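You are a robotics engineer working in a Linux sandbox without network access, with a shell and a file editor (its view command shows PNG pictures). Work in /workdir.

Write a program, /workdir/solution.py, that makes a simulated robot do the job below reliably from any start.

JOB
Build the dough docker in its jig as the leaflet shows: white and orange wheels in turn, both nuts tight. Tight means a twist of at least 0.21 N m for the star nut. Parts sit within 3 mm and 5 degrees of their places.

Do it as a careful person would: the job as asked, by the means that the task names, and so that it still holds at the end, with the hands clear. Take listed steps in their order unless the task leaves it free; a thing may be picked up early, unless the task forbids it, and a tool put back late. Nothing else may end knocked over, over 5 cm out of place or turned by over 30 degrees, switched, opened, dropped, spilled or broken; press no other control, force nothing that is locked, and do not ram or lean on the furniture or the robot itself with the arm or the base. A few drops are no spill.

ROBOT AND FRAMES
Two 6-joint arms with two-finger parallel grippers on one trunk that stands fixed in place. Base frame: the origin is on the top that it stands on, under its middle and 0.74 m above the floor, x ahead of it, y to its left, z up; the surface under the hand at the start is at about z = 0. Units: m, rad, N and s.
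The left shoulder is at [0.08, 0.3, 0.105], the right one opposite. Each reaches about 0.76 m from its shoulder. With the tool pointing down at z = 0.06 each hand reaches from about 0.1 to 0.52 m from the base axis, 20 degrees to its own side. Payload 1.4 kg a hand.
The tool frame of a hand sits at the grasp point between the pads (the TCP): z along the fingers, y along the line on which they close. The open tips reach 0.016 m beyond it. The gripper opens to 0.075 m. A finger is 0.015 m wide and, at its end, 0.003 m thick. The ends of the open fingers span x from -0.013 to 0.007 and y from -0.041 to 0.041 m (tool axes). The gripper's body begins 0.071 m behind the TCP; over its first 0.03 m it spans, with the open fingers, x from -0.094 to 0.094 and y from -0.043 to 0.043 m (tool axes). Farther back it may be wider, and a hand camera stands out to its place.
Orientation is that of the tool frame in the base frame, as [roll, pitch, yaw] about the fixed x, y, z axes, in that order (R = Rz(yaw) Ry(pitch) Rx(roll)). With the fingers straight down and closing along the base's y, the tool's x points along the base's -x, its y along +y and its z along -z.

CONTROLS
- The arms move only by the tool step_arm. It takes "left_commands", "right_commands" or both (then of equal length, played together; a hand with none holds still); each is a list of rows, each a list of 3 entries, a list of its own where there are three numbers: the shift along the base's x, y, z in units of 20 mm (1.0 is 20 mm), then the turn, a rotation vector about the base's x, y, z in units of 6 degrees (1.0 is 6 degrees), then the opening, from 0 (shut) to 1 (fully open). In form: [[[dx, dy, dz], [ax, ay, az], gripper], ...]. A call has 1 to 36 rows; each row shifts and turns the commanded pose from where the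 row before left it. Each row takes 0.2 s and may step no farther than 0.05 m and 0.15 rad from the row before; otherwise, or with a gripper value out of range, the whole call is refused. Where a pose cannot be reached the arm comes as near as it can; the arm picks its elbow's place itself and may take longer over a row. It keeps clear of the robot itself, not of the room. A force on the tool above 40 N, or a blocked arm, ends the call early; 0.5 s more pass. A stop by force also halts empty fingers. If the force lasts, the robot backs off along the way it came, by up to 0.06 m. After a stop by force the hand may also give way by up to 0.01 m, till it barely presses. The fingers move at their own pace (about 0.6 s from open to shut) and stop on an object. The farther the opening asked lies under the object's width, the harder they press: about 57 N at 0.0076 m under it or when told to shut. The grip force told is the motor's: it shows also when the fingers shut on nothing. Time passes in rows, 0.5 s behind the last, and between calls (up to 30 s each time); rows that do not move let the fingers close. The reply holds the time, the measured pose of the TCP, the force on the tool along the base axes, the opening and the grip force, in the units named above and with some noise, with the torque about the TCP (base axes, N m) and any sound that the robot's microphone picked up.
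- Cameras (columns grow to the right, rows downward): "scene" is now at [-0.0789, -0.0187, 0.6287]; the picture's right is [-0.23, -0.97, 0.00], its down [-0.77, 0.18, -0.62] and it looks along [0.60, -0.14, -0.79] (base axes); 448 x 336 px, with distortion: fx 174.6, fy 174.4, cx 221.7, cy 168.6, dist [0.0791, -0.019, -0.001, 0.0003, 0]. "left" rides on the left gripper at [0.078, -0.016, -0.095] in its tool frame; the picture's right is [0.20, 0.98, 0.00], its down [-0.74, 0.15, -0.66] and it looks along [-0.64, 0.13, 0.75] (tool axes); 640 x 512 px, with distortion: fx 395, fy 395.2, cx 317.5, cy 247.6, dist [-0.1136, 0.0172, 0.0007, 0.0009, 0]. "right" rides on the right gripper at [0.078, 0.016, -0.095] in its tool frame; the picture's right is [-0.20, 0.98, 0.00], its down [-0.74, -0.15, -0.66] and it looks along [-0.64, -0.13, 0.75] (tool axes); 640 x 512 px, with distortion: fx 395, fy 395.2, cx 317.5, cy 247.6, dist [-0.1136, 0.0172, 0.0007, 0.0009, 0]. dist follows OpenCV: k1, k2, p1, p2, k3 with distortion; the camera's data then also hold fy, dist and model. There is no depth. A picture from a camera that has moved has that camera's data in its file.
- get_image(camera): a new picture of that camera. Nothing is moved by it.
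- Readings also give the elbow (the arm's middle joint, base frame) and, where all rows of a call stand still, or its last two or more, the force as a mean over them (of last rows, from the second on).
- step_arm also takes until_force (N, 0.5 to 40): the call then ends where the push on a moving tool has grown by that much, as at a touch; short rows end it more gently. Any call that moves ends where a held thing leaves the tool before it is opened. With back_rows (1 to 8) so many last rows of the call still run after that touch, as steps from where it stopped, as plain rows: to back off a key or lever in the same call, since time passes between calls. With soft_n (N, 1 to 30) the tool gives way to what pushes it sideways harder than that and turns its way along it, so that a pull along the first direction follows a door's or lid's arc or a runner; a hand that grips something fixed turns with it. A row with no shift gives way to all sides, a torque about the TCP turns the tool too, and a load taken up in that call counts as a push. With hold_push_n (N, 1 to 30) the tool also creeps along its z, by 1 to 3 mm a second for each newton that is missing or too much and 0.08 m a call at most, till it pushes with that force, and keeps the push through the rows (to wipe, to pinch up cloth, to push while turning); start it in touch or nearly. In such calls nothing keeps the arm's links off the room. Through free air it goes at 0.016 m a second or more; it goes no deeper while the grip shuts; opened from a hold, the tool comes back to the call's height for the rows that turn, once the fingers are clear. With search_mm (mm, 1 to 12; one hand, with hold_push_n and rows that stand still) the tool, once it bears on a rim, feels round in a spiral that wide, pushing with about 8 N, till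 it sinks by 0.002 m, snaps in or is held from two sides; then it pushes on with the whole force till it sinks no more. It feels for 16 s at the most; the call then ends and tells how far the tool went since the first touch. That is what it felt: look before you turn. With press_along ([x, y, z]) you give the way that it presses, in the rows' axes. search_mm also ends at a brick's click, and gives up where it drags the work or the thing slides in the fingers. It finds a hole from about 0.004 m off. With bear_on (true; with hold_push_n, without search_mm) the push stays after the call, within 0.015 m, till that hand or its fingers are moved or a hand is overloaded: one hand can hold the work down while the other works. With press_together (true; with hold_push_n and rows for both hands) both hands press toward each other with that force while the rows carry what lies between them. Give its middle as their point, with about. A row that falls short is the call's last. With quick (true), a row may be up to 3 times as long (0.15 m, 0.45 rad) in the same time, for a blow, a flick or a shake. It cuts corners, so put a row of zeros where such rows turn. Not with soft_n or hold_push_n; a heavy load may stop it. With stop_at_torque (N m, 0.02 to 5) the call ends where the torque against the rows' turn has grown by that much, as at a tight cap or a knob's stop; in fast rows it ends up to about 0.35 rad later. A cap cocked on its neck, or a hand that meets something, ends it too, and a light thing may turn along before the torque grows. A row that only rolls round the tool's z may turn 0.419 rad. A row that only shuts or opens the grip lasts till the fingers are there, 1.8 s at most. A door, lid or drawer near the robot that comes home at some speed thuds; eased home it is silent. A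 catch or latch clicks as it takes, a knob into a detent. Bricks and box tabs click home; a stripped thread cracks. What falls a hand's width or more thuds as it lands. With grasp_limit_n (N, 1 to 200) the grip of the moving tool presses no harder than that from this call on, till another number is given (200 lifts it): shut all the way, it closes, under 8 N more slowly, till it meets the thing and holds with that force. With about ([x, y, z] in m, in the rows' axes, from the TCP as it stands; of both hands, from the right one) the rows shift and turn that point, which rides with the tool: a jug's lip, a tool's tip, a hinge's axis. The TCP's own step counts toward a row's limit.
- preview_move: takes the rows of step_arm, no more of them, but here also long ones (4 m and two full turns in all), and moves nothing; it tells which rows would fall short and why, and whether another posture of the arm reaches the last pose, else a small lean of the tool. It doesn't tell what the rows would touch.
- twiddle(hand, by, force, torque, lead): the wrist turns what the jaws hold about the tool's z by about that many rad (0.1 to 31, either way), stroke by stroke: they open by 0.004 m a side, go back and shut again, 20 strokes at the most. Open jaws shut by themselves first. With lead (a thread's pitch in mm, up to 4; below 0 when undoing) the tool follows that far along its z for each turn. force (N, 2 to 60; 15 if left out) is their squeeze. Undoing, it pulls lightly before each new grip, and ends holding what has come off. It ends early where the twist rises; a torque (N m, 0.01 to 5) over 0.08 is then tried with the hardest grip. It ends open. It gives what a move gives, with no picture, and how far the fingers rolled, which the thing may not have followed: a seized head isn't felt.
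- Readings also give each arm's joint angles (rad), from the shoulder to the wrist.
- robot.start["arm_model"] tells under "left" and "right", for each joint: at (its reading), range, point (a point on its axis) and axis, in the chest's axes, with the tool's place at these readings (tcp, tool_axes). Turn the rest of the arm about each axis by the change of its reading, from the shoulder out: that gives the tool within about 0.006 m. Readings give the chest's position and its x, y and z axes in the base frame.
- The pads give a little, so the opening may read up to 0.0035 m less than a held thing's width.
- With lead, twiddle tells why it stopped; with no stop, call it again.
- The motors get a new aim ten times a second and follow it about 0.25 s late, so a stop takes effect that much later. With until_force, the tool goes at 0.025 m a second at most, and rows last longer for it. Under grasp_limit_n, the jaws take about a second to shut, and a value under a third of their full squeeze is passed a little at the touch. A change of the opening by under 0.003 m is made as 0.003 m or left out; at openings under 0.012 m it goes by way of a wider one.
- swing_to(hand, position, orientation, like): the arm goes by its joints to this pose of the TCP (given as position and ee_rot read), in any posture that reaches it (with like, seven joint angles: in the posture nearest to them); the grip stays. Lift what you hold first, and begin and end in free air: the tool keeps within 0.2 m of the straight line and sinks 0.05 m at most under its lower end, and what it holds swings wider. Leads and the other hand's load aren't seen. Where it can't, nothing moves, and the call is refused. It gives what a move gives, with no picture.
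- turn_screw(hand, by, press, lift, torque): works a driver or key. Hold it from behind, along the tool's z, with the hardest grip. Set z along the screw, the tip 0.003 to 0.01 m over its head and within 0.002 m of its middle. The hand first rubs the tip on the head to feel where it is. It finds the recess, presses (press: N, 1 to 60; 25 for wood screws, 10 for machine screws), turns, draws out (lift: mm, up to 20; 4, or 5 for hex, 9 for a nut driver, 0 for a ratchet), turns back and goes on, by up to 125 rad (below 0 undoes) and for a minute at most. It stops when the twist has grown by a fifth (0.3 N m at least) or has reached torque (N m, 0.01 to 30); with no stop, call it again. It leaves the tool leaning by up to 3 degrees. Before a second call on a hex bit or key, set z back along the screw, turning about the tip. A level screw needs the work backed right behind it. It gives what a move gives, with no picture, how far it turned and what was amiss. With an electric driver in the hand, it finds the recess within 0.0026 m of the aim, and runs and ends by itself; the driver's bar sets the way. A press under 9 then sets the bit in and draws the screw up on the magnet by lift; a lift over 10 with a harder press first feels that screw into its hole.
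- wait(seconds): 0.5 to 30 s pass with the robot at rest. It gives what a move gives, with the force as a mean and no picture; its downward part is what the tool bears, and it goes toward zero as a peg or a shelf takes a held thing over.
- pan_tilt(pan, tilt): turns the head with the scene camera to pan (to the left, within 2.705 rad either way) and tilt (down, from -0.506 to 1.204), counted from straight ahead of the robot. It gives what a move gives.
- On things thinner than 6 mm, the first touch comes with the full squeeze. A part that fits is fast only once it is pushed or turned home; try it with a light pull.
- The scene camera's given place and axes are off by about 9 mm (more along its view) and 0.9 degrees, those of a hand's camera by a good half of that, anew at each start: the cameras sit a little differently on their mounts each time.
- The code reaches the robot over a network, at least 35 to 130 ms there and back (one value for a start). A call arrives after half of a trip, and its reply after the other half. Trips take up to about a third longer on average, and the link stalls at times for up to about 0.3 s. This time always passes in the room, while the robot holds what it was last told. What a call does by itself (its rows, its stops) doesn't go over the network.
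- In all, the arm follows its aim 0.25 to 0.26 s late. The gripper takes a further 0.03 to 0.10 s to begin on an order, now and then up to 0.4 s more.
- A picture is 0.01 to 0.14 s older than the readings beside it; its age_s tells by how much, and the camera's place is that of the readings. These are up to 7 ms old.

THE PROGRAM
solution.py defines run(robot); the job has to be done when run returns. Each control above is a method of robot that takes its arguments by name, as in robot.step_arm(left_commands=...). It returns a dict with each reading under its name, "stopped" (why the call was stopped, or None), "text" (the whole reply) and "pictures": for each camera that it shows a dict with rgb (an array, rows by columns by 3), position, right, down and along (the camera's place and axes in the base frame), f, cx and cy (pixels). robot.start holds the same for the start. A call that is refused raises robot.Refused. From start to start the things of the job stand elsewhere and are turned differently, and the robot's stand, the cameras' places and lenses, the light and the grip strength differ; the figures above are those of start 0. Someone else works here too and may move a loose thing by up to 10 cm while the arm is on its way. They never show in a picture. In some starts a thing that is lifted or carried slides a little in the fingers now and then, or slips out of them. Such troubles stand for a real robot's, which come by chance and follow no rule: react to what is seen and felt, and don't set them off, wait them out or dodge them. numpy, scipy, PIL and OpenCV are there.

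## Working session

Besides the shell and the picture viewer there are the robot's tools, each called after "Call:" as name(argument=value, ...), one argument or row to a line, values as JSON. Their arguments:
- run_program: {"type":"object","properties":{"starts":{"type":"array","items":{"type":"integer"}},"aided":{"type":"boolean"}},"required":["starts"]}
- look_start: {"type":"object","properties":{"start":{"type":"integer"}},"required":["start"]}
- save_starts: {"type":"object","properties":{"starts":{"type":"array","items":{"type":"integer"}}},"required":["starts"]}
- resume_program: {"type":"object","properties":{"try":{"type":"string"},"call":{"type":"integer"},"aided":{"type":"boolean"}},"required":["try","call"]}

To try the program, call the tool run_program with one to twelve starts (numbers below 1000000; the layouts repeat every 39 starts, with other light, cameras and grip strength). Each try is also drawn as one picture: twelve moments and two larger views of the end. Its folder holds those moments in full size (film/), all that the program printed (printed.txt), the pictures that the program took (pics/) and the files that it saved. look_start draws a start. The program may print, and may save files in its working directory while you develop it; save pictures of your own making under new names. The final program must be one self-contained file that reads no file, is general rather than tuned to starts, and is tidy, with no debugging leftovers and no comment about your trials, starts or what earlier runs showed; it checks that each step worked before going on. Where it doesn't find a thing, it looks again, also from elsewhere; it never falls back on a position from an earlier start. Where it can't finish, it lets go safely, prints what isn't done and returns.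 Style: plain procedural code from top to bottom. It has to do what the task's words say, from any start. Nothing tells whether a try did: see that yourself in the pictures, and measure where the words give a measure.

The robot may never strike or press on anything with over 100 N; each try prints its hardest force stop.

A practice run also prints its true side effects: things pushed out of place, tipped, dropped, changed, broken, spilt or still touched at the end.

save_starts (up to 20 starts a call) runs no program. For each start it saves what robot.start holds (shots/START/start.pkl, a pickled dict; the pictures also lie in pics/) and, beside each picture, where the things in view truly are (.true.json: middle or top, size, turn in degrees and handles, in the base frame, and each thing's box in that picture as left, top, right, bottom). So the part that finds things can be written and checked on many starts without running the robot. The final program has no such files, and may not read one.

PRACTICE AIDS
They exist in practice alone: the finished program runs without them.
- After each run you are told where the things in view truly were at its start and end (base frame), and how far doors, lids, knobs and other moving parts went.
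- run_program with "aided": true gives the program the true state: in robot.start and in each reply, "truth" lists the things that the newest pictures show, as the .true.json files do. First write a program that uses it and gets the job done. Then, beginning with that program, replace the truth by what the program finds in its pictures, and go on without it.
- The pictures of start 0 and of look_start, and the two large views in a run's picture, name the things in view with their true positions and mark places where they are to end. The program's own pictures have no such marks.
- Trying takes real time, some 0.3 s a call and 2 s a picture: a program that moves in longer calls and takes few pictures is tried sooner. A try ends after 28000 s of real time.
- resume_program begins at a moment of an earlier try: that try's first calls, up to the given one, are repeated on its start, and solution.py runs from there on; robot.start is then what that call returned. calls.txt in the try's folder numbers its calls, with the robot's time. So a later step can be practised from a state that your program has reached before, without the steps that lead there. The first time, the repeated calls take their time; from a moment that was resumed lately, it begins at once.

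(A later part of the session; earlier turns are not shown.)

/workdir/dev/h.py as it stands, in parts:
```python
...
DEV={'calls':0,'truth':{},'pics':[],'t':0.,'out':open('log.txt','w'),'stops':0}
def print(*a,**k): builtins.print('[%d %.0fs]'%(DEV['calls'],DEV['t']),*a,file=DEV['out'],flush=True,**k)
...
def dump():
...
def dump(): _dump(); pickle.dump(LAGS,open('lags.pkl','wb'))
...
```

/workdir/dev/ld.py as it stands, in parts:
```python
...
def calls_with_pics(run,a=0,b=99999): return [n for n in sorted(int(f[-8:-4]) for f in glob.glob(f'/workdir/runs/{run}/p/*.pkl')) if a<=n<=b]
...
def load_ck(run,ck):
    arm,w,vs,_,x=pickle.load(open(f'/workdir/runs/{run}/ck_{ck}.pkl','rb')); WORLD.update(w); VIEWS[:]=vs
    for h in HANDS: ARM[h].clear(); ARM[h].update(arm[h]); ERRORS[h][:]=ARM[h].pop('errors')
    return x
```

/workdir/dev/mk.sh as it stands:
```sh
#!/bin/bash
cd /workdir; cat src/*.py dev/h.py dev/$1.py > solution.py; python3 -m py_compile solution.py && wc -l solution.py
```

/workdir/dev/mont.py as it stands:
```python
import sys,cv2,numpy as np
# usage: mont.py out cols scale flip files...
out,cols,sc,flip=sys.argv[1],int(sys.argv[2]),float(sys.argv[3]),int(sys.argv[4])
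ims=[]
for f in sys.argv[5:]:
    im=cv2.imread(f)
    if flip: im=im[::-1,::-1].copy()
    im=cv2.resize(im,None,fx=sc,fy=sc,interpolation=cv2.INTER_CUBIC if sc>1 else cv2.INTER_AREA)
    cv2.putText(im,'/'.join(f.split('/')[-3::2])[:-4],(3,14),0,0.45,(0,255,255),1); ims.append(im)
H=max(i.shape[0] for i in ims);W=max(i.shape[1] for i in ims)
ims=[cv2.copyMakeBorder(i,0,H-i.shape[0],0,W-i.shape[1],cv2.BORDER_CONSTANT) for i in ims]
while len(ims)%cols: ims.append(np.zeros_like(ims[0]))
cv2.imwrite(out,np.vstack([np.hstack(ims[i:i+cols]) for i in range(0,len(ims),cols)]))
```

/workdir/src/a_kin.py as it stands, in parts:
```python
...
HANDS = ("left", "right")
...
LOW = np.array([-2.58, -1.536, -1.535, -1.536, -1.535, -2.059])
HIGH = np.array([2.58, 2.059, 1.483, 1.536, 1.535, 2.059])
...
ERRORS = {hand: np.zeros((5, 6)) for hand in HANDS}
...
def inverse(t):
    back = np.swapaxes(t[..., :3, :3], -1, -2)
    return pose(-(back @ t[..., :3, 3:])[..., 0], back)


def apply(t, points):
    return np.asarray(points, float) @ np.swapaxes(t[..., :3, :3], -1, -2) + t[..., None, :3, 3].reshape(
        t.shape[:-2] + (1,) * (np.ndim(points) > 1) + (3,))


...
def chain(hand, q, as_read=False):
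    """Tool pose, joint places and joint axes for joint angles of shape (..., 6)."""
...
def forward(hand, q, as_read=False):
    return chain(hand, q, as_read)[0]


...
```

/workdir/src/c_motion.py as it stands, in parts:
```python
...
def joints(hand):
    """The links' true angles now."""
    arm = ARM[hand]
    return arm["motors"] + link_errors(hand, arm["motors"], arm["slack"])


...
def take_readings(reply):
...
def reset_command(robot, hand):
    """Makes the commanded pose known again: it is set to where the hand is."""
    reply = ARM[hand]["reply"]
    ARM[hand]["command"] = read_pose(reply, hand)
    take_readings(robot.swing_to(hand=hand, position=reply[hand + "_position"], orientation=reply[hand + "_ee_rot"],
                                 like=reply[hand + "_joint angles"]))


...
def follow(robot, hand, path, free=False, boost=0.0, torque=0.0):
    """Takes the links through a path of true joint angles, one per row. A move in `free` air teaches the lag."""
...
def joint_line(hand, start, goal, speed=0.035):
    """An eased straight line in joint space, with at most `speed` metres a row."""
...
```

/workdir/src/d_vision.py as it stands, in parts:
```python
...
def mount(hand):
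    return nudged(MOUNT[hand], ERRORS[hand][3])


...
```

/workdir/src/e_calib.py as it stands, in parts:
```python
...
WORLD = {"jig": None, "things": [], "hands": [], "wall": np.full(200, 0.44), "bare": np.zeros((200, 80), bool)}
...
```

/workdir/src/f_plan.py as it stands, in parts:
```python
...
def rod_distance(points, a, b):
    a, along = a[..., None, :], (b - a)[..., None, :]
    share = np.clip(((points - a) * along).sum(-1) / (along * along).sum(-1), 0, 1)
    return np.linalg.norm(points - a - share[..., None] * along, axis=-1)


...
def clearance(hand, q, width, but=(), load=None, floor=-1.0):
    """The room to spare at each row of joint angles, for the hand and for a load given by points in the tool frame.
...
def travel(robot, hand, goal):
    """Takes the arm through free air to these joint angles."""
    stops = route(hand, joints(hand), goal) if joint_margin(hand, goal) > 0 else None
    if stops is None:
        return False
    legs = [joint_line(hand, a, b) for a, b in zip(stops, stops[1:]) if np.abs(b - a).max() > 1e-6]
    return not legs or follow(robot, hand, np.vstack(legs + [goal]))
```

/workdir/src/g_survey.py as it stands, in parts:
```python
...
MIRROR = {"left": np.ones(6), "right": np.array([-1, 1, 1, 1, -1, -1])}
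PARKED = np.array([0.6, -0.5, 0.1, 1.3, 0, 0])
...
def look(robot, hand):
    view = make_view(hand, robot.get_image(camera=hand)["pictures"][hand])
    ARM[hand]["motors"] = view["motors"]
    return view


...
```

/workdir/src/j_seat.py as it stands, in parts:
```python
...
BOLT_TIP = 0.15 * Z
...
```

Call:
run_program(
  starts=[39,40,41,42,43,44,45,46,47,48,49,50],
  aided=true,
)

```text
start 39: the program ran to its end; ended at 1474 s after 640 calls; force stops 0; side effects: docker wheel3 on the floor; picture: runs/023_start39/film.png
truly, at the start (base frame, m): long bolt middle [0.287, -0.371, 0.083], turned -80.0 degrees; side arm middle [0.336, -0.178, 0.004], turned -81.0 degrees; long bolt middle [0.331, -0.363, 0.083], turned -80.0 degrees; side arm middle [0.277, -0.198, 0.004], turned 106.0 degrees; pin wheel middle [0.202, 0.065, 0.011], turned 21.0 degrees; pin wheel middle [0.307, 0.049, 0.011], turned 106.0 degrees; pin wheel middle [0.401, 0.057, 0.011], turned -79.0 degrees; pin wheel middle [0.421, 0.217, 0.011], turned -129.0 degrees; pin wheel middle [0.312, 0.189, 0.011], turned 168.0 degrees; docker handle middle [0.441, -0.342, 0.078], turned -80.0 degrees; star nut middle [0.204, -0.242, 0.008], turned -34.0 degrees; star nut middle [0.497, -0.263, 0.008], turned 146.0 degrees; bolt rack middle [0.346, -0.36, 0.035], turned -80.0 degrees; dough docker leaflet middle [0.588, 0.04, 0.133], turned -91.0 degrees; hopper middle [0.39, -0.515, 0.023], turned -90.0 degrees; bridge middle [0.48, -0.585, 0.005], turned -90.0 degrees
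truly, at the end (base frame, m): long bolt middle [0.315, -0.07, 0.085], turned 0.0 degrees; side arm middle [0.336, -0.178, 0.004], turned -81.0 degrees; long bolt middle [0.37, -0.07, 0.085], turned -90.0 degrees; side arm middle [0.342, -0.07, 0.022], turned 1.0 degrees; pin wheel middle [0.315, -0.07, 0.037], turned 1.0 degrees; pin wheel middle [0.314, -0.07, 0.059], turned 143.0 degrees; pin wheel middle [0.315, -0.07, 0.081], turned -73.0 degrees; pin wheel middle [0.312, 0.189, 0.011], turned 168.0 degrees; docker handle middle [0.439, -0.372, 0.078], turned -108.0 degrees; star nut middle [0.204, -0.242, 0.008], turned -34.0 degrees; star nut middle [0.497, -0.263, 0.008], turned 146.0 degrees; burr housing middle [0.27, -0.5, 0.019], turned -90.0 degrees; bolt rack middle [0.346, -0.361, 0.035], turned -80.0 degrees; hopper middle [0.39, -0.515, 0.023], turned -90.0 degrees; flour bin middle [0.276, -0.605, 0.023], turned -90.0 degrees; thumb nut middle [0.38, -0.62, 0.007], turned -90.0 degrees
done 6
calls 640 sim 1474 real 1016 cpu 143 MB 405

start 40: the program ran to its end; ended at 1467 s after 553 calls; force stops 0; side effects: none; picture: runs/023_start40/film.png
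truly, at the start (base frame, m): long bolt middle [0.265, -0.205, 0.083], turned -90.0 degrees; side arm middle [0.234, 0.02, 0.004], turned -61.0 degrees; long bolt middle [0.31, -0.205, 0.083], turned -90.0 degrees; side arm middle [0.267, -0.081, 0.004], turned 28.0 degrees; pin wheel middle [0.248, 0.207, 0.011], turned 95.0 degrees; pin wheel middle [0.164, 0.191, 0.011], turned -109.0 degrees; pin wheel middle [0.421, 0.327, 0.011], turned 100.0 degrees; pin wheel middle [0.366, 0.154, 0.011], turned 117.0 degrees; pin wheel middle [0.458, 0.19, 0.011], turned 4.0 degrees; docker handle middle [0.422, -0.205, 0.078], turned -90.0 degrees; star nut middle [0.454, -0.084, 0.008], turned 141.0 degrees; star nut middle [0.524, -0.291, 0.008], turned 97.0 degrees; hopper middle [0.39, -0.415, 0.023], turned -90.0 degrees; bolt rack middle [0.325, -0.205, 0.035], turned -90.0 degrees; bridge middle [0.48, -0.485, 0.005], turned -90.0 degrees; thumb nut middle [0.38, -0.52, 0.007], turned -90.0 degrees
truly, at the end (base frame, m): long bolt middle [0.315, 0.03, 0.085], turned -90.0 degrees; side arm middle [0.342, 0.03, 0.141], turned 0.0 degrees; side arm middle [0.343, 0.03, 0.022], turned 1.0 degrees; pin wheel middle [0.315, 0.029, 0.081], turned 37.0 degrees; pin wheel middle [0.315, 0.029, 0.103], turned 145.0 degrees; pin wheel middle [0.315, 0.03, 0.037], turned 37.0 degrees; pin wheel middle [0.315, 0.03, 0.059], turned 145.0 degrees; pin wheel middle [0.315, 0.029, 0.125], turned -35.0 degrees; docker handle middle [0.425, 0.03, 0.082], turned -91.0 degrees; star nut middle [0.37, 0.03, 0.161], turned 120.0 degrees; star nut middle [0.315, 0.03, 0.162], turned 57.0 degrees; burr housing middle [0.27, -0.4, 0.019], turned -90.0 degrees; flour bin middle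 [0.276, -0.505, 0.023], turned -90.0 degrees; hopper middle [0.391, -0.417, 0.023], turned -89.0 degrees; thumb nut middle [0.38, -0.52, 0.007], turned -90.0 degrees; bolt rack middle [0.325, -0.205, 0.035], turned -90.0 degrees
done 12
calls 553 sim 1467 real 1054 cpu 113 MB 907

start 41: the program ran to its end; ended at 1443 s after 647 calls; force stops 0; side effects: none; picture: runs/023_start41/film.png
truly, at the start (base frame, m): long bolt middle [0.211, 0.154, 0.083], turned -77.0 degrees; side arm middle [0.26, 0.325, 0.004], turned -101.0 degrees; long bolt middle [0.255, 0.164, 0.083], turned -77.0 degrees; side arm middle [0.47, 0.099, 0.004], turned 5.0 degrees; pin wheel middle [0.199, 0.726, 0.011], turned -120.0 degrees; pin wheel middle [0.51, 0.658, 0.011], turned -133.0 degrees; pin wheel middle [0.22, 0.436, 0.011], turned -96.0 degrees; pin wheel middle [0.404, 0.564, 0.011], turned 69.0 degrees; docker handle middle [0.364, 0.189, 0.078], turned -77.0 degrees; star nut middle [0.27, 0.526, 0.008], turned 22.0 degrees; star nut middle [0.311, 0.635, 0.008], turned 23.0 degrees; thumb nut middle [0.38, -0.12, 0.007], turned -90.0 degrees; ring burr middle [0.318, -0.46, 0.012], turned -90.0 degrees; grain mill leaflet middle [0.634, -0.25, 0.133], turned -90.0 degrees; spindle middle [0.415, -0.522, 0.081], turned -90.0 degrees; flour bin middle [0.276, -0.105, 0.023], turned -90.0 degrees
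truly, at the end (base frame, m): long bolt middle [0.315, 0.43, 0.085], turned 0.0 degrees; side arm middle [0.257, 0.324, 0.004], turned -102.0 degrees; long bolt middle [0.37, 0.43, 0.085], turned 0.0 degrees; side arm middle [0.343, 0.43, 0.022], turned -1.0 degrees; pin wheel middle [0.315, 0.43, 0.059], turned -143.0 degrees; pin wheel middle [0.315, 0.43, 0.081], turned 180.0 degrees; pin wheel middle [0.315, 0.429, 0.103], turned -37.0 degrees; pin wheel middle [0.315, 0.43, 0.037], turned 110.0 degrees; docker handle middle [0.364, 0.189, 0.078], turned -77.0 degrees; star nut middle [0.27, 0.526, 0.008], turned 22.0 degrees; star nut middle [0.311, 0.635, 0.008], turned 23.0 degrees; spindle middle [0.415, -0.522, 0.081], turned -90.0 degrees; spindle holder middle [0.415, -0.522, 0.015], turned -90.0 degrees; bolt rack middle [0.27, 0.167, 0.035], turned -77.0 degrees; sieve frame middle [0.33, -0.685, 0.02], turned -90.0 degrees; flour bin middle [0.276, -0.105, 0.023], turned -90.0 degrees
done 7
calls 647 sim 1443 real 1028 cpu 121 MB 406

start 42: the program ran to its end; ended at 1724 s after 743 calls; force stops 0; side effects: none; picture: runs/023_start42/film.png
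truly, at the start (base frame, m): long bolt middle [0.283, -0.194, 0.083], turned -96.0 degrees; side arm middle [0.448, 0.145, 0.004], turned -102.0 degrees; long bolt middle [0.328, -0.198, 0.083], turned -96.0 degrees; side arm middle [0.477, -0.127, 0.004], turned -66.0 degrees; pin wheel middle [0.15, 0.093, 0.011], turned -151.0 degrees; pin wheel middle [0.202, -0.003, 0.011], turned -69.0 degrees; pin wheel middle [0.348, 0.201, 0.011], turned -120.0 degrees; pin wheel middle [0.382, 0.361, 0.011], turned -29.0 degrees; docker handle middle [0.439, -0.209, 0.078], turned -96.0 degrees; star nut middle [0.211, -0.198, 0.008], turned 159.0 degrees; star nut middle [0.402, -0.073, 0.008], turned -102.0 degrees; bolt rack middle [0.343, -0.199, 0.035], turned -96.0 degrees; hopper middle [0.39, -0.415, 0.023], turned -90.0 degrees; burr housing middle [0.27, -0.4, 0.019], turned -90.0 degrees; bridge middle [0.48, -0.485, 0.005], turned -90.0 degrees; thumb nut middle [0.38, -0.52, 0.007], turned -90.0 degrees
truly, at the end (base frame, m): long bolt middle [0.37, 0.03, 0.085], turned -89.0 degrees; side arm middle [0.342, 0.03, 0.022], turned 0.0 degrees; side arm middle [0.314, -0.354, 0.004], turned 161.0 degrees; pin wheel middle [0.315, 0.03, 0.081], turned -72.0 degrees; pin wheel middle [0.315, 0.03, 0.103], turned -27.0 degrees; pin wheel middle [0.315, 0.03, 0.037], turned -109.0 degrees; pin wheel middle [0.315, 0.03, 0.059], turned -35.0 degrees; pin wheel middle [0.315, 0.03, 0.125], turned 36.0 degrees; docker handle middle [0.406, -0.255, 0.078], turned -155.0 degrees; star nut middle [0.211, -0.198, 0.008], turned 159.0 degrees; star nut middle [0.402, -0.073, 0.008], turned -102.0 degrees; burr housing middle [0.298, -0.4, 0.019], turned -86.0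 degrees; flour bin middle [0.276, -0.505, 0.023], turned -90.0 degrees; hopper middle [0.39, -0.415, 0.023], turned -90.0 degrees; thumb nut middle [0.38, -0.52, 0.007], turned -90.0 degrees; bolt rack middle [0.343, -0.199, 0.035], turned -96.0 degrees
done 8
calls 743 sim 1724 real 1175 cpu 146 MB 933

start 43: the program ran to its end; ended at 390 s after 156 calls; force stops 0; side effects: none; picture: runs/023_start43/film.png
truly, at the start (base frame, m): long bolt middle [0.18, 0.097, 0.083], turned -86.0 degrees; side arm middle [0.428, 0.169, 0.004], turned -24.0 degrees; long bolt middle [0.225, 0.1, 0.083], turned -86.0 degrees; side arm middle [0.49, 0.041, 0.004], turned -132.0 degrees; pin wheel middle [0.165, 0.357, 0.011], turned -32.0 degrees; pin wheel middle [0.273, 0.561, 0.011], turned -39.0 degrees; pin wheel middle [0.522, 0.599, 0.011], turned -121.0 degrees; pin wheel middle [0.398, 0.499, 0.011], turned -153.0 degrees; docker handle middle [0.337, 0.107, 0.078], turned -87.0 degrees; star nut middle [0.443, 0.238, 0.008], turned -35.0 degrees; star nut middle [0.261, 0.457, 0.008], turned 175.0 degrees; thumb nut middle [0.38, -0.22, 0.007], turned -90.0 degrees; bridge middle [0.48, -0.185, 0.005], turned -90.0 degrees; flour bin middle [0.276, -0.205, 0.023], turned -90.0 degrees; hopper middle [0.39, -0.115, 0.023], turned -90.0 degrees; grain mill leaflet middle [0.634, -0.35, 0.133], turned -90.0 degrees
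truly, at the end (base frame, m): long bolt middle [0.147, 0.095, 0.077], turned -86.0 degrees; side arm middle [0.428, 0.169, 0.004], turned -24.0 degrees; long bolt middle [0.192, 0.097, 0.077], turned -86.0 degrees; side arm middle [0.49, 0.041, 0.004], turned -132.0 degrees; pin wheel middle [0.211, 0.377, 0.011], turned -31.0 degrees; pin wheel middle [0.273, 0.561, 0.011], turned -39.0 degrees; pin wheel middle [0.522, 0.599, 0.011], turned -121.0 degrees; pin wheel middle [0.398, 0.499, 0.011], turned -153.0 degrees; pin wheel middle [0.103, 0.454, 0.011], turned 53.0 degrees; docker handle middle [0.337, 0.107, 0.078], turned -87.0 degrees; star nut middle [0.443, 0.238, 0.008], turned -35.0 degrees; star nut middle [0.261, 0.457, 0.008], turned 175.0 degrees; ring burr middle [0.318, -0.56, 0.012], turned -90.0 degrees; spindle middle [0.415, -0.622, 0.081], turned -90.0 degrees; flour bin middle [0.276, -0.205, 0.023], turned -90.0 degrees; spindle holder middle [0.415, -0.622, 0.015], turned -90.0 degrees
done 0
calls 156 sim 390 real 292 cpu 38 MB 239

start 44: the program ran to its end; ended at 1194 s after 475 calls; force stops 0; side effects: none; picture: runs/023_start44/film.png
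truly, at the start (base frame, m): side arm middle [0.286, 0.48, 0.004], turned 81.0 degrees; long bolt middle [0.286, 0.087, 0.083], turned -92.0 degrees; side arm middle [0.532, -0.014, 0.004], turned 77.0 degrees; pin wheel middle [0.159, 0.464, 0.011], turned 128.0 degrees; pin wheel middle [0.187, 0.655, 0.011], turned 125.0 degrees; pin wheel middle [0.419, 0.524, 0.011], turned 158.0 degrees; pin wheel middle [0.194, 0.223, 0.011], turned -40.0 degrees; pin wheel middle [0.423, 0.186, 0.011], turned -124.0 degrees; docker handle middle [0.398, 0.083, 0.078], turned -92.0 degrees; star nut middle [0.118, 0.081, 0.008], turned -78.0 degrees; star nut middle [0.236, 0.337, 0.008], turned 84.0 degrees; thumb nut middle [0.38, -0.22, 0.007], turned -90.0 degrees; bridge middle [0.48, -0.185, 0.005], turned -90.0 degrees; flour bin middle [0.276, -0.205, 0.023], turned -90.0 degrees; hopper middle [0.39, -0.115, 0.023], turned -90.0 degrees; dough docker leaflet middle [0.632, 0.335, 0.133], turned -88.0 degrees
truly, at the end (base frame, m): long bolt middle [0.315, 0.33, 0.085], turned 0.0 degrees; side arm middle [0.342, 0.33, 0.022], turned 0.0 degrees; long bolt middle [0.37, 0.33, 0.085], turned -90.0 degrees; side arm middle [0.343, 0.33, 0.141], turned 179.0 degrees; pin wheel middle [0.315, 0.33, 0.125], turned 144.0 degrees; pin wheel middle [0.315, 0.33, 0.059], turned 72.0 degrees; pin wheel middle [0.315, 0.33, 0.081], turned 145.0 degrees; pin wheel middle [0.315, 0.33, 0.103], turned -72.0 degrees; pin wheel middle [0.314, 0.329, 0.037], turned -108.0 degrees; docker handle middle [0.426, 0.33, 0.082], turned -90.0 degrees; star nut middle [0.315, 0.33, 0.162], turned 61.0 degrees; star nut middle [0.37, 0.33, 0.161], turned -60.0 degrees; ring burr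 middle [0.318, -0.56, 0.012], turned -90.0 degrees; spindle middle [0.415, -0.622, 0.081], turned -90.0 degrees; flour bin middle [0.276, -0.205, 0.023], turned -90.0 degrees; spindle holder middle [0.415, -0.622, 0.015], turned -90.0 degrees
done 12
calls 475 sim 1194 real 894 cpu 87 MB 956

start 45: the program ran to its end; ended at 403 s after 157 calls; force stops 0; side effects: none; picture: runs/023_start45/film.png
truly, at the start (base frame, m): long bolt middle [0.21, 0.066, 0.083], turned -80.0 degrees; side arm middle [0.358, 0.248, 0.004], turned -2.0 degrees; long bolt middle [0.254, 0.074, 0.083], turned -80.0 degrees; side arm middle [0.406, 0.419, 0.004], turned -2.0 degrees; pin wheel middle [0.181, 0.581, 0.011], turned 66.0 degrees; pin wheel middle [0.259, 0.192, 0.011], turned -112.0 degrees; pin wheel middle [0.427, 0.5, 0.011], turned -23.0 degrees; pin wheel middle [0.243, 0.454, 0.011], turned 128.0 degrees; pin wheel middle [0.336, 0.621, 0.011], turned 169.0 degrees; star nut middle [0.348, 0.496, 0.008], turned 171.0 degrees; star nut middle [0.432, 0.157, 0.008], turned -63.0 degrees; thumb nut middle [0.38, -0.22, 0.007], turned -90.0 degrees; bridge middle [0.48, -0.185, 0.005], turned -90.0 degrees; flour bin middle [0.276, -0.205, 0.023], turned -90.0 degrees; dough docker leaflet middle [0.59, 0.371, 0.133], turned -86.0 degrees; hopper middle [0.39, -0.115, 0.023], turned -90.0 degrees
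truly, at the end (base frame, m): long bolt middle [0.175, 0.06, 0.076], turned -80.0 degrees; side arm middle [0.358, 0.248, 0.004], turned -2.0 degrees; long bolt middle [0.222, 0.068, 0.077], turned -80.0 degrees; side arm middle [0.406, 0.419, 0.004], turned -2.0 degrees; pin wheel middle [0.181, 0.581, 0.011], turned 66.0 degrees; pin wheel middle [0.259, 0.192, 0.011], turned -112.0 degrees; pin wheel middle [0.427, 0.5, 0.011], turned -23.0 degrees; pin wheel middle [0.243, 0.454, 0.011], turned 128.0 degrees; pin wheel middle [0.336, 0.621, 0.011], turned 169.0 degrees; docker handle middle [0.365, 0.093, 0.078], turned -80.0 degrees; star nut middle [0.348, 0.496, 0.008], turned 171.0 degrees; ring burr middle [0.318, -0.56, 0.012], turned -90.0 degrees; flour bin middle [0.276, -0.205, 0.023], turned -90.0 degrees; spindle middle [0.415, -0.622, 0.081], turned -90.0 degrees; spindle holder middle [0.415, -0.622, 0.015], turned -90.0 degrees; burr housing middle [0.27, -0.1, 0.019], turned -90.0 degrees
done 0
calls 157 sim 403 real 312 cpu 38 MB 253

start 46: the program ran to its end; ended at 441 s after 185 calls; force stops 0; side effects: none; picture: runs/023_start46/film.png
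truly, at the start (base frame, m): long bolt middle [0.146, 0.155, 0.083], turned -117.0 degrees; side arm middle [0.358, 0.205, 0.004], turned -114.0 degrees; long bolt middle [0.186, 0.135, 0.083], turned -117.0 degrees; side arm middle [0.459, 0.173, 0.004], turned 141.0 degrees; pin wheel middle [0.395, 0.613, 0.011], turned -82.0 degrees; pin wheel middle [0.165, 0.4, 0.011], turned 51.0 degrees; pin wheel middle [0.231, 0.308, 0.011], turned -163.0 degrees; pin wheel middle [0.285, 0.478, 0.011], turned 63.0 degrees; pin wheel middle [0.453, 0.517, 0.011], turned -39.0 degrees; docker handle middle [0.286, 0.083, 0.078], turned -117.0 degrees; star nut middle [0.249, 0.237, 0.008], turned -69.0 degrees; star nut middle [0.485, -0.017, 0.008], turned -9.0 degrees; thumb nut middle [0.38, -0.22, 0.007], turned -90.0 degrees; flour bin middle [0.276, -0.205, 0.023], turned -90.0 degrees; bridge middle [0.48, -0.185, 0.005], turned -90.0 degrees; hopper middle [0.39, -0.115, 0.023], turned -90.0 degrees
truly, at the end (base frame, m): long bolt middle [0.117, 0.17, 0.077], turned -117.0 degrees; side arm middle [0.358, 0.205, 0.004], turned -114.0 degrees; long bolt middle [0.37, 0.33, 0.085], turned -90.0 degrees; side arm middle [0.459, 0.173, 0.004], turned 141.0 degrees; pin wheel middle [0.395, 0.613, 0.011], turned -82.0 degrees; pin wheel middle [0.165, 0.4, 0.011], turned 51.0 degrees; pin wheel middle [0.231, 0.308, 0.011], turned -163.0 degrees; pin wheel middle [0.285, 0.478, 0.011], turned 63.0 degrees; pin wheel middle [0.453, 0.517, 0.011], turned -39.0 degrees; docker handle middle [0.286, 0.083, 0.078], turned -117.0 degrees; star nut middle [0.249, 0.237, 0.008], turned -69.0 degrees; star nut middle [0.485, -0.017, 0.008], turned -9.0 degrees; ring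 burr middle [0.318, -0.56, 0.012], turned -90.0 degrees; spindle middle [0.415, -0.622, 0.081], turned -90.0 degrees; flour bin middle [0.276, -0.205, 0.023], turned -90.0 degrees; spindle holder middle [0.415, -0.622, 0.015], turned -90.0 degrees
done 1
calls 185 sim 441 real 318 cpu 38 MB 244

start 47: the program ran to its end; ended at 421 s after 172 calls; force stops 0; side effects: none; picture: runs/023_start47/film.png
truly, at the start (base frame, m): long bolt middle [0.272, 0.054, 0.083], turned -85.0 degrees; side arm middle [0.188, 0.303, 0.004], turned 4.0 degrees; long bolt middle [0.317, 0.058, 0.083], turned -85.0 degrees; pin wheel middle [0.13, 0.447, 0.011], turned -43.0 degrees; pin wheel middle [0.311, 0.456, 0.011], turned -180.0 degrees; pin wheel middle [0.414, 0.545, 0.011], turned -168.0 degrees; pin wheel middle [0.116, 0.578, 0.011], turned -107.0 degrees; pin wheel middle [0.415, 0.444, 0.011], turned 160.0 degrees; docker handle middle [0.429, 0.068, 0.078], turned -85.0 degrees; star nut middle [0.459, 0.156, 0.008], turned 161.0 degrees; star nut middle [0.316, 0.534, 0.008], turned -69.0 degrees; thumb nut middle [0.38, -0.22, 0.007], turned -90.0 degrees; bridge middle [0.48, -0.185, 0.005], turned -90.0 degrees; flour bin middle [0.276, -0.205, 0.023], turned -90.0 degrees; hopper middle [0.39, -0.115, 0.023], turned -90.0 degrees; dough docker leaflet middle [0.625, 0.296, 0.133], turned -91.0 degrees
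truly, at the end (base frame, m): long bolt middle [0.305, 0.058, 0.077], turned -85.0 degrees; side arm middle [0.141, 0.057, 0.004], turned -72.0 degrees; long bolt middle [0.342, 0.06, 0.081], turned -85.0 degrees; side arm middle [0.248, 0.194, 0.004], turned -127.0 degrees; pin wheel middle [0.13, 0.447, 0.011], turned -43.0 degrees; pin wheel middle [0.311, 0.456, 0.011], turned -180.0 degrees; pin wheel middle [0.414, 0.545, 0.011], turned -168.0 degrees; pin wheel middle [0.116, 0.578, 0.011], turned -107.0 degrees; pin wheel middle [0.415, 0.444, 0.011], turned 160.0 degrees; docker handle middle [0.429, 0.068, 0.078], turned -85.0 degrees; star nut middle [0.459, 0.156, 0.008], turned 161.0 degrees; star nut middle [0.316, 0.534, 0.008], turned -69.0 degrees; ring burr middle [0.318, -0.56, 0.012], turned -90.0 degrees; spindle middle [0.415, -0.622, 0.081], turned -90.0 degrees; flour bin middle [0.276, -0.205, 0.023], turned -90.0 degrees; thumb nut middle [0.38, -0.22, 0.007], turned -90.0 degrees
done 0
calls 172 sim 421 real 334 cpu 40 MB 266

start 48: the program ran to its end; ended at 388 s after 156 calls; force stops 0; side effects: none; picture: runs/023_start48/film.png
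truly, at the start (base frame, m): long bolt middle [0.246, 0.08, 0.083], turned -82.0 degrees; side arm middle [0.38, 0.216, 0.004], turned -157.0 degrees; long bolt middle [0.291, 0.086, 0.083], turned -82.0 degrees; side arm middle [0.168, 0.183, 0.004], turned 9.0 degrees; pin wheel middle [0.184, 0.315, 0.011], turned 77.0 degrees; pin wheel middle [0.446, 0.624, 0.011], turned -84.0 degrees; pin wheel middle [0.325, 0.446, 0.011], turned 96.0 degrees; pin wheel middle [0.445, 0.464, 0.011], turned 138.0 degrees; docker handle middle [0.402, 0.101, 0.078], turned -82.0 degrees; star nut middle [0.162, 0.041, 0.008], turned -62.0 degrees; thumb nut middle [0.38, -0.22, 0.007], turned -90.0 degrees; bridge middle [0.48, -0.185, 0.005], turned -90.0 degrees; flour bin middle [0.276, -0.205, 0.023], turned -90.0 degrees; hopper middle [0.39, -0.115, 0.023], turned -90.0 degrees; dough docker leaflet middle [0.617, 0.322, 0.133], turned -89.0 degrees; grain mill leaflet middle [0.634, -0.35, 0.133], turned -90.0 degrees
truly, at the end (base frame, m): long bolt middle [0.211, 0.075, 0.076], turned -82.0 degrees; side arm middle [0.38, 0.216, 0.004], turned -157.0 degrees; long bolt middle [0.258, 0.082, 0.077], turned -82.0 degrees; side arm middle [0.168, 0.183, 0.004], turned 9.0 degrees; pin wheel middle [0.179, 0.586, 0.011], turned 38.0 degrees; pin wheel middle [0.184, 0.315, 0.011], turned 77.0 degrees; pin wheel middle [0.446, 0.624, 0.011], turned -84.0 degrees; pin wheel middle [0.325, 0.446, 0.011], turned 96.0 degrees; pin wheel middle [0.445, 0.464, 0.011], turned 138.0 degrees; docker handle middle [0.402, 0.101, 0.078], turned -82.0 degrees; star nut middle [0.162, 0.041, 0.008], turned -62.0 degrees; star nut middle [0.435, 0.014, 0.008], turned 149.0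 degrees; ring burr middle [0.318, -0.56, 0.012], turned -90.0 degrees; spindle middle [0.415, -0.622, 0.081], turned -90.0 degrees; flour bin middle [0.276, -0.205, 0.023], turned -90.0 degrees; thumb nut middle [0.38, -0.22, 0.007], turned -90.0 degrees
done 0
calls 156 sim 388 real 295 cpu 36 MB 228

start 49: the program ran to its end; ended at 969 s after 435 calls; force stops 0; side effects: none; picture: runs/023_start49/film.png
truly, at the start (base frame, m): long bolt middle [0.312, -0.332, 0.083], turned -99.0 degrees; side arm middle [0.389, -0.211, 0.004], turned 46.0 degrees; long bolt middle [0.356, -0.339, 0.083], turned -99.0 degrees; side arm middle [0.22, -0.394, 0.004], turned -56.0 degrees; pin wheel middle [0.241, -0.161, 0.011], turned 46.0 degrees; pin wheel middle [0.227, -0.054, 0.011], turned -55.0 degrees; pin wheel middle [0.42, 0.048, 0.011], turned 132.0 degrees; pin wheel middle [0.154, 0.108, 0.011], turned -142.0 degrees; docker handle middle [0.467, -0.357, 0.078], turned -99.0 degrees; star nut middle [0.312, 0.075, 0.008], turned 97.0 degrees; star nut middle [0.465, -0.19, 0.008], turned -122.0 degrees; bolt rack middle [0.371, -0.342, 0.035], turned -99.0 degrees; burr housing middle [0.27, -0.5, 0.019], turned -90.0 degrees; hopper middle [0.39, -0.515, 0.023], turned -90.0 degrees; dough docker leaflet middle [0.634, -0.07, 0.133], turned -90.0 degrees; flour bin middle [0.276, -0.605, 0.023], turned -90.0 degrees
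truly, at the end (base frame, m): long bolt middle [0.388, -0.355, 0.087], turned -100.0 degrees; side arm middle [0.389, -0.211, 0.004], turned 46.0 degrees; long bolt middle [0.392, -0.354, 0.075], turned -99.0 degrees; side arm middle [0.22, -0.394, 0.004], turned -56.0 degrees; pin wheel middle [0.241, -0.161, 0.011], turned 46.0 degrees; pin wheel middle [0.227, -0.054, 0.011], turned -55.0 degrees; pin wheel middle [0.317, 0.196, 0.011], turned 161.0 degrees; pin wheel middle [0.42, 0.048, 0.011], turned 132.0 degrees; pin wheel middle [0.154, 0.108, 0.011], turned -142.0 degrees; docker handle middle [0.468, -0.354, 0.078], turned -97.0 degrees; star nut middle [0.312, 0.075, 0.008], turned 97.0 degrees; star nut middle [0.465, -0.19, 0.008], turned -122.0 degrees; burr housing middle [0.27, -0.5, 0.019], turned -90.0 degrees; bolt rack middle [0.372, -0.342, 0.035], turned -99.0 degrees; hopper middle [0.39, -0.515, 0.023], turned -90.0 degrees; flour bin middle [0.276, -0.605, 0.023], turned -90.0 degrees
done 0
calls 435 sim 969 real 720 cpu 79 MB 250

start 50: the program ran to its end; ended at 2056 s after 889 calls; force stops 0; side effects: none; picture: runs/023_start50/film.png
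truly, at the start (base frame, m): long bolt middle [0.25, -0.198, 0.083], turned -88.0 degrees; side arm middle [0.175, -0.073, 0.004], turned 99.0 degrees; long bolt middle [0.295, -0.196, 0.083], turned -88.0 degrees; side arm middle [0.278, -0.29, 0.004], turned -20.0 degrees; pin wheel middle [0.336, 0.294, 0.011], turned 7.0 degrees; pin wheel middle [0.217, 0.047, 0.011], turned 117.0 degrees; pin wheel middle [0.428, 0.171, 0.011], turned -65.0 degrees; docker handle middle [0.407, -0.192, 0.078], turned -88.0 degrees; star nut middle [0.251, -0.051, 0.008], turned 73.0 degrees; star nut middle [0.374, -0.114, 0.008], turned -140.0 degrees; hopper middle [0.39, -0.415, 0.023], turned -90.0 degrees; bolt rack middle [0.31, -0.196, 0.035], turned -88.0 degrees; burr housing middle [0.27, -0.4, 0.019], turned -90.0 degrees; bridge middle [0.48, -0.485, 0.005], turned -90.0 degrees; thumb nut middle [0.38, -0.52, 0.007], turned -90.0 degrees; flour bin middle [0.276, -0.505, 0.023], turned -90.0 degrees
truly, at the end (base frame, m): long bolt middle [0.315, 0.043, 0.085], turned -90.0 degrees; side arm middle [0.341, 0.064, 0.141], turned 23.0 degrees; docker handle middle [0.422, 0.04, 0.089], turned -107.0 degrees; star nut middle [0.319, -0.144, 0.008], turned 164.0 degrees; burr housing middle [0.27, -0.4, 0.019], turned -90.0 degrees; flour bin middle [0.276, -0.505, 0.023], turned -90.0 degrees; hopper middle [0.392, -0.421, 0.023], turned -88.0 degrees; thumb nut middle [0.38, -0.52, 0.007], turned -90.0 degrees; bolt rack middle [0.31, -0.196, 0.035], turned -88.0 degrees; bridge middle [0.48, -0.485, 0.005], turned -90.0 degrees
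done 10
calls 889 sim 2056 real 1509 cpu 155 MB 971
```

```bash
cd /workdir; sort -k2 -n /tmp/mem.log | tail -2; cat > dev/lg.sh <<'E'
#!/bin/bash
# lg.sh run [from to]: compact log
cd /workdir; awk -v a=${2:-0} -v b=${3:-99999} '{n=substr($1,2)+0; if(n>=a&&n<=b)print}' runs/$1/log.txt | grep -v -e '\]     ' -e ' off \[' -e checkpoint -e '\] lean' | sed -e 's/np.float..(//g; s/array(//g; s/  */ /g; s/\[ /[/g; s/ \]/]/g; s/\([0-9]\.[0-9][0-9]\)[0-9]*/\1/g; s/ [0-9]*s\]/]/' | cut -c1-${W:-150}
E
chmod +x dev/lg.sh; for s in 43 46 47; do echo == $s; dev/lg.sh 023_start$s; done
```

```text
05:52:45 2375 6.88 25
05:53:15 2422 5.03 25
== 43
[63] jig [366.76 334.68] 0.43 [2. 3. 2. 2. 16. 2. 3. 2. 3. 5. 2. 6. 2. 3. 5.]
[63] STEP bolt None 0 cost 0.8 left (-76.0), 16.0))
[66] located bolt None
[66] look around
[93] found 13
[93] STEP bolt None 1 cost 1.3 left (-31.0), 16.0))
[97] located bolt None
[97] look around
[124] found 13
[124] STEP bolt None 2 cost 1.3 left (-31.0), 16.0))
[128] located bolt None
[128] look around
[155] found 13
== 46
[61] jig [378.67 333.29] 0.73 [1. 2. 2. 2. 8. 3. 3. 1. 7. 3. 5. 3. 2. 7. 1.]
[61] STEP bolt None 0 cost 1.1 left (-15.0), 16.0))
[64] located bolt (0.66, [0.03, 0.1 , 0.09, -0.76, 0.66, -0.]))
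[69] at grip [-0.55 0.15 0.41 -0.09 0.63 -0.09]
[72] in hand 0.62 0.62 [-0.4 1.73 3.04 0.33 -0.98 2.75]
[75] in hand 0.74 0.74 [0.29 0.32 -0.75 0.26 0.11 -1.5]
[75] pocket 0.82 [1.77 1. 1.09 0. 0. 0.]
[78] over [-3.21 2.01 11.31] [0.71 -0.71 0.]
[79] touch [-4.45 1.31 9.06] [2.7 -0.8 2.7 0.06 0.06 -0.03]
[80] pushed 0.8 [-0.52 -0.98 5.23] [-3.9 1.8 -2.1 0. 0.04 -0.06]
[81] pushed 1.4 [-0.5 -1.06 2.32] [1.7 0.3 2.3 0.07 0.13 0.03]
[82] bolt in [-1.35 -1.16 1.3 -0.07 0.06 0.18] [3. -0.4 4.2 0. 0.06 0.03]
[86] inspect bolt 1 [0.38 0.46 0.]
[89] inspect bolt 1 [0.38 0.46 0.]
[91] inspect bolt 2 [-0.03 -0.05 -3.18]
[91] STEP bolt None 0 cost 1.8 left (-15.0), 20.0))
[95] located bolt None
[95] look around
[122] found 13
[122] STEP bolt None 1 cost 2.4 left (-0.0), 20.0))
[126] located bolt None
[126] look around
[153] found 13
[153] STEP bolt None 2 cost 2.7 left (-31.0), 16.0))
[157] located bolt None
[157] look around
[184] found 13
== 47
[63] jig [368.53 332.64] 0.33 [1. 2. 3. 1. 2. 5. 1. 2. 3. 1. 1. 4. 6. 1. 5. 4.]
[63] move aside side arm [0.18 0.3] 2.14 left [0.14 0.06]
[66] located side arm (0.93, [-0.2 , 0.56, 0.95, 0.02, 0.02, -0.09]))
[72] at grip [-0.56 -0.37 0.02 0.22 -0.01 0.]
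[75] in hand 0.88 0.88 [-0.53 0.21 0.1 0.19 0.5 -0.65]
[79] STEP bolt None 0 cost 0.8 left (-76.0), 16.0))
[82] located bolt None
[82] look around
[109] found 13
[109] STEP bolt None 1 cost 1.4 left (-60.0), 16.0))
[113] located bolt None
[113] look around
[140] found 13
[140] STEP bolt None 2 cost 1.4 left (-31.0), 16.0))
[144] located bolt None
[144] look around
[171] found 13
```

```bash
cd /workdir && python3 dev/mont.py dev/m.png 3 0.6 0 runs/023_start43/v_0066.jpg runs/023_start46/v_0064.jpg runs/023_start46/v_0095.jpg runs/023_start47/v_0082.jpg $(ls runs/023_start43/v_000*.jpg | tail -1) $(ls runs/023_start43/v_001*.jpg | head -1); python3 - <<'E'
exec(open('/workdir/dev/ld.py').read())
for s in (43,45,46,47,48,49):
    last=None
    for c in calls_with_pics(f'023_start{s}',0,260):
        p=pickle.load(open(f'runs/023_start{s}/p/%04d.pkl'%c,'rb'))
        b=[(tuple(np.round(np.array(t['centre'])*1000).astype(int).tolist()),t['tilt']) for t in p['truth'] or [] if 'long bolt' in t['name']]
        if b and b!=last and len(b)==2: print(s,c,b); last=b
E
```

```text
43 10 [((180, 97, 83), 0), ((225, 100, 83), 0)]
43 51 [((146, 95, 76), 30), ((192, 97, 77), 29)]
43 54 [((147, 95, 77), 29), ((192, 97, 77), 29)]
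45 10 [((210, 66, 83), 0), ((254, 74, 83), 0)]
45 61 [((175, 60, 76), 31), ((222, 68, 77), 29)]
46 10 [((146, 155, 83), 0), ((186, 135, 83), 0)]
46 72 [((146, 155, 83), 0), ((186, 137, 112), 0)]
46 75 [((146, 155, 83), 0), ((374, 324, 95), 9)]
46 86 [((146, 155, 83), 0), ((370, 330, 85), 0)]
46 91 [((117, 170, 77), 29), ((370, 330, 85), 0)]
47 10 [((272, 54, 83), 0), ((317, 58, 83), 0)]
47 60 [((305, 58, 77), 29), ((342, 60, 81), 20)]
48 10 [((246, 80, 83), 0), ((291, 86, 83), 0)]
48 59 [((211, 75, 76), 31), ((258, 82, 77), 29)]
49 10 [((312, -332, 83), 0), ((356, -339, 83), 0)]
49 104 [((321, -334, 83), 7), ((356, -339, 83), 0)]
49 106 [((345, -337, 77), 29), ((381, -343, 81), 20)]
49 127 [((345, -336, 104), 29), ((381, -343, 81), 20)]
49 130 [((364, -76, 93), 28), ((381, -343, 81), 20)]
49 141 [((380, -71, 91), 18), ((381, -343, 81), 20)]
49 152 [((380, -75, 91), 15), ((381, -343, 81), 20)]
49 163 [((380, -76, 91), 13), ((381, -343, 81), 20)]
49 170 [((378, -72, 91), 16), ((381, -343, 81), 20)]
49 188 [((377, -342, 93), 22), ((381, -344, 81), 20)]
49 256 [((373, -342, 117), 22), ((378, -342, 104), 21)]
49 259 [((362, -74, 104), 8), ((371, -73, 93), 7)]ls: cannot access 'runs/023_start43/v_000*.jpg': No such file or directory
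```

View /workdir/dev/m.png

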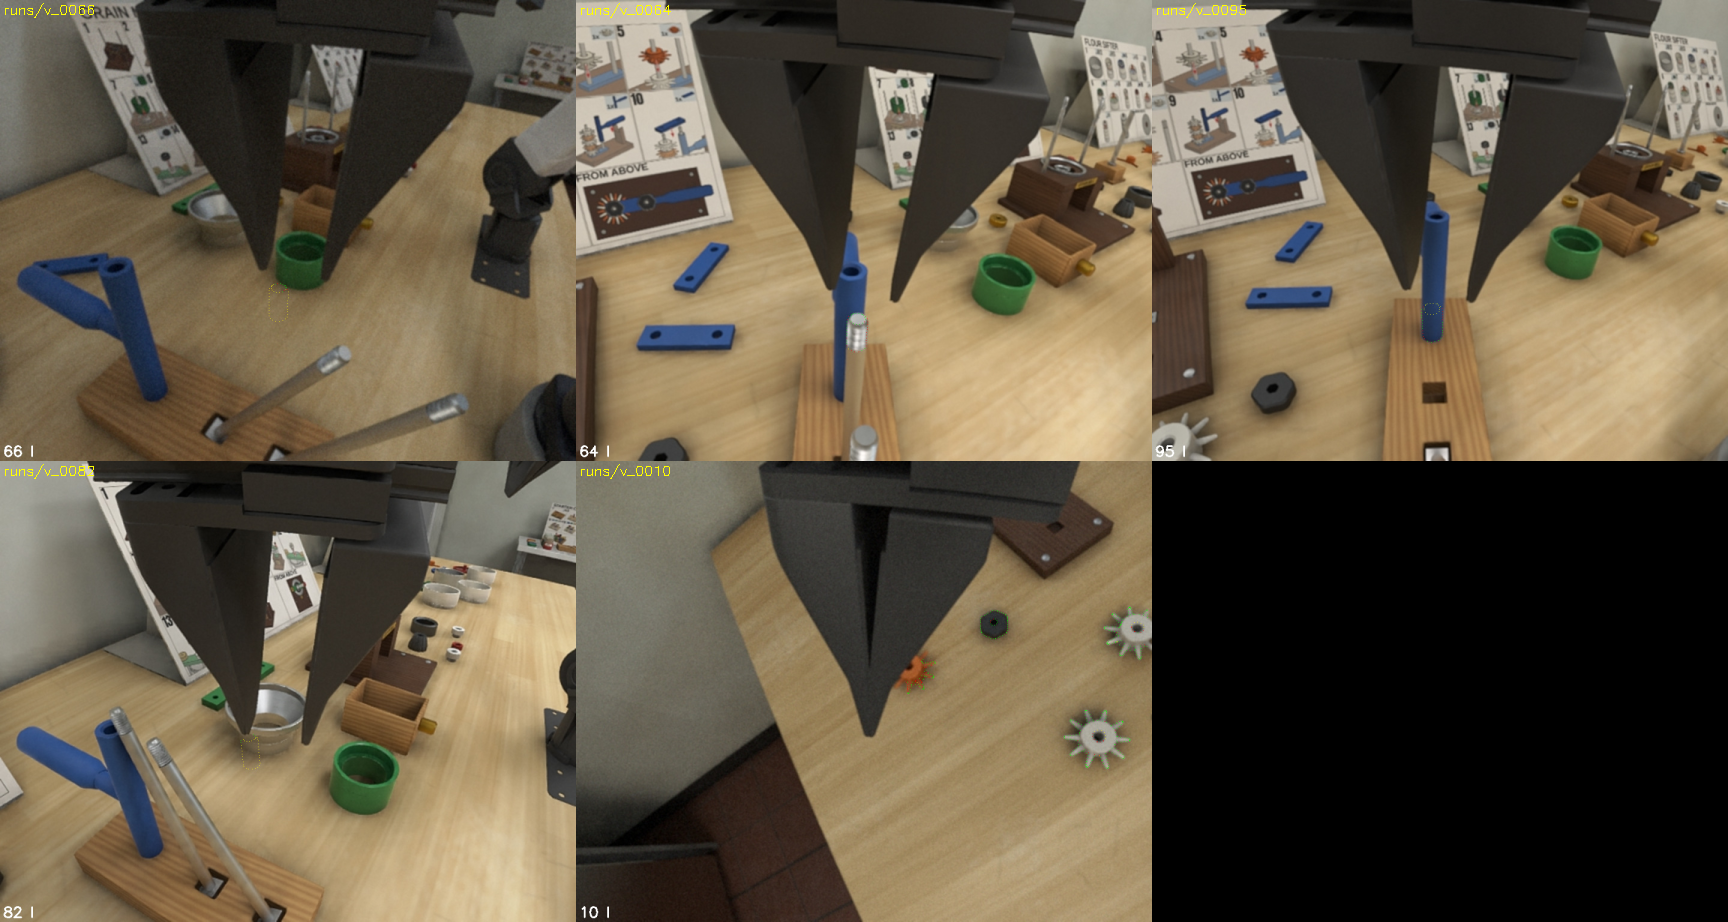

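```bash
cd /workdir && cat > dev/t37.py <<'E'
exec(open('/workdir/dev/ld.py').read())
def ck_after(run,c): return min(n for n in (int(f.split('_')[-1][:-4]) for f in glob.glob(f'/workdir/runs/{run}/ck_*.pkl')) if n>=c)
for s,a,b in ((43,49,51),(45,54,61),(46,87,91),(47,55,60),(48,55,59),(49,100,106)):
    run=f'023_start{s}'; load_ck(run,ck_after(run,b))
    L=pickle.load(open(f'/workdir/runs/{run}/lags.pkl','rb'))
    tips=np.array([apply(t['pose'],BOLT_TIP) for t in WORLD['things'] if 'slot' in t and t['kind']=='bolt' and 'seat' not in t])
    for c,h,m0,cmd,m,f in L:
        if a<=c<=b:
            q=cmd+ERRORS[h][0]; tools,places,_=chain(h,q)
            d=[np.min(rod_distance(tips,places[:,i],places[:,i+1]),1) for i in (1,2,3)]+[np.min(rod_distance(tips,places[:,4],apply(tools,[-0.044,0,-0.1])),1)]
            cl=clearance(h,q,0.075); i=np.min(d,0).argmin()
            print(s,c,len(q),'rods',np.min(d,1)*1000,'clear %.0f'%(cl.min()*1000),'at',i,q[i], 'z',places[i,2:5,2])
E
python3 dev/t37.py
```

```text
43 50 33 rods [215.98 109.47  68.57  68.57] clear 18 at 30 [-0.83 -0.08  0.75  1.33  0.86  1.27] z [0.37 0.26 0.2 ]
45 54 43 rods [258.63 186.97 131.61 131.29] clear 36 at 40 [-0.77 -0.46  0.92  0.88  0.85  2.09] z [0.34 0.29 0.22]
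45 57 43 rods [258.7  193.94 137.11 136.29] clear 30 at 0 [-0.76 -0.46  0.88  0.94  0.82  2.06] z [0.34 0.3  0.23]
45 60 33 rods [250.06 117.98  77.51  77.51] clear 36 at 30 [-0.82  0.06  0.58  1.43  0.91  1.29] z [0.37 0.27 0.21]
46 88 40 rods [128.23 179.3  181.38 181.38] clear 6 at 37 [-0.62  0.39  0.19  1.41  1.24  1.63] z [0.35 0.27 0.2 ]
46 90 16 rods [132.16 104.05  50.04  49.65] clear 14 at 9 [-0.99 -0.33  0.91  1.3   1.4   1.71] z [0.35 0.27 0.2 ]
47 56 13 rods [288.5  100.29  81.77  73.26] clear 17 at 10 [-1.02  0.21  0.58  1.22  1.04  1.14] z [0.36 0.23 0.17]
47 59 35 rods [289.95 101.18  71.15  71.15] clear 19 at 4 [-0.83  0.17  0.52  1.28  0.84  0.98] z [0.37 0.26 0.19]
48 55 38 rods [233.85 186.26 134.79 134.56] clear 33 at 0 [-0.46  0.43 -0.03  1.45  0.72  1.34] z [0.35 0.31 0.24]
48 58 33 rods [266.11 109.87  74.09  74.09] clear 33 at 30 [-0.81  0.06  0.62  1.37  0.92  1.33] z [0.37 0.26 0.2 ]
49 101 53 rods [245.73 122.99  74.85  74.85] clear 34 at 50 [0.1  0.1  0.57 0.61 0.71 1.83] z [0.37 0.27 0.2 ]
49 103 18 rods [248.38  92.82  59.66  59.2 ] clear 21 at 15 [-0.14 -0.06  0.92  0.69  1.28  1.7 ] z [0.37 0.23 0.15]
49 105 24 rods [154.74 113.68  50.02  47.59] clear 6 at 0 [-0.13 -0.13  0.87  0.57  1.26  1.73] z [0.37 0.25 0.18]
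```

```bash
cd /workdir && ls runs/023_start43/film runs/022_start33/film; python3 dev/mont.py dev/m.png 2 1 0 runs/023_start43/film/0[2-5]*
```

```text
runs/022_start33/film:
00_0s.png
01_49s.png
02_100s.png
03_184s.png
04_299s.png
05_417s.png
06_656s.png
07_859s.png
08_1058s.png
09_1306s.png
10_1532s.png
11_1793s.png

runs/023_start43/film:
00_0s.png
01_22s.png
02_45s.png
03_71s.png
04_94s.png
05_116s.png
06_152s.png
07_185s.png
08_220s.png
09_265s.png
10_342s.png
11_390s.png
```

```bash
cd /workdir && cat > dev/x_arm.py <<'E'
def main(robot):
    take_readings(robot.start)
    for hand in HANDS:
        reset_command(robot, hand)
        follow(robot, hand, joint_line(hand, joints(hand), joints(hand) - [0, 0.5, 0, 0, 0, 0]))
        follow(robot, hand, joint_line(hand, joints(hand), MIRROR[hand] * PARKED))
    rng=np.random.default_rng(0); out=[]
    for ql in ([-0.3,-0.1,0,1.2,0,0],[-0.3,-0.1,0,1.2,1.2,0],[-0.3,-0.1,0,1.2,-1.2,1.5],[-1.3,-0.3,0,1.2,0,0],[-1.3,-0.6,0,0.3,0,0],[-1.3,-0.6,0,-0.6,1.3,0]):
        follow(robot,'right',joint_line('right',joints('right'),MIRROR['right']*PARKED))
        follow(robot,'left',joint_line('left',joints('left'),np.array(ql,float)))
        t,p,_=chain('left',joints('left')); w=(p[3]+p[4])/2
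        q=rng.uniform(LOW+0.1,HIGH-0.1,(200000,6)); T=forward('right',q); C=T@mount('right'); l=apply(inverse(C),w)
        ok=(T[:,2,3]>0.28)&(T[:,0,3]<0.42)&(T[:,0,3]>0.15)&(l[:,2]>0.3)&(l[:,2]<0.36)&(abs(l[:,0]/l[:,2])<0.2)&(abs(l[:,1]/l[:,2]+0.2)<0.1)&(q[:,2]>-0.9)
        q=q[ok]; q=q[clearance('right',q,0.075)>0.02]
        if not len(q): print('none'); continue
        q=q[np.linalg.norm(q-joints('right'),axis=1).argmin()]
        if travel(robot,'right',q):
            v=look(robot,'right'); out.append((DEV['calls'],joints('left')))
    pickle.dump(out,open('arm.pkl','wb'))
E
dev/mk.sh x_arm
```

```text
1802 solution.py
```

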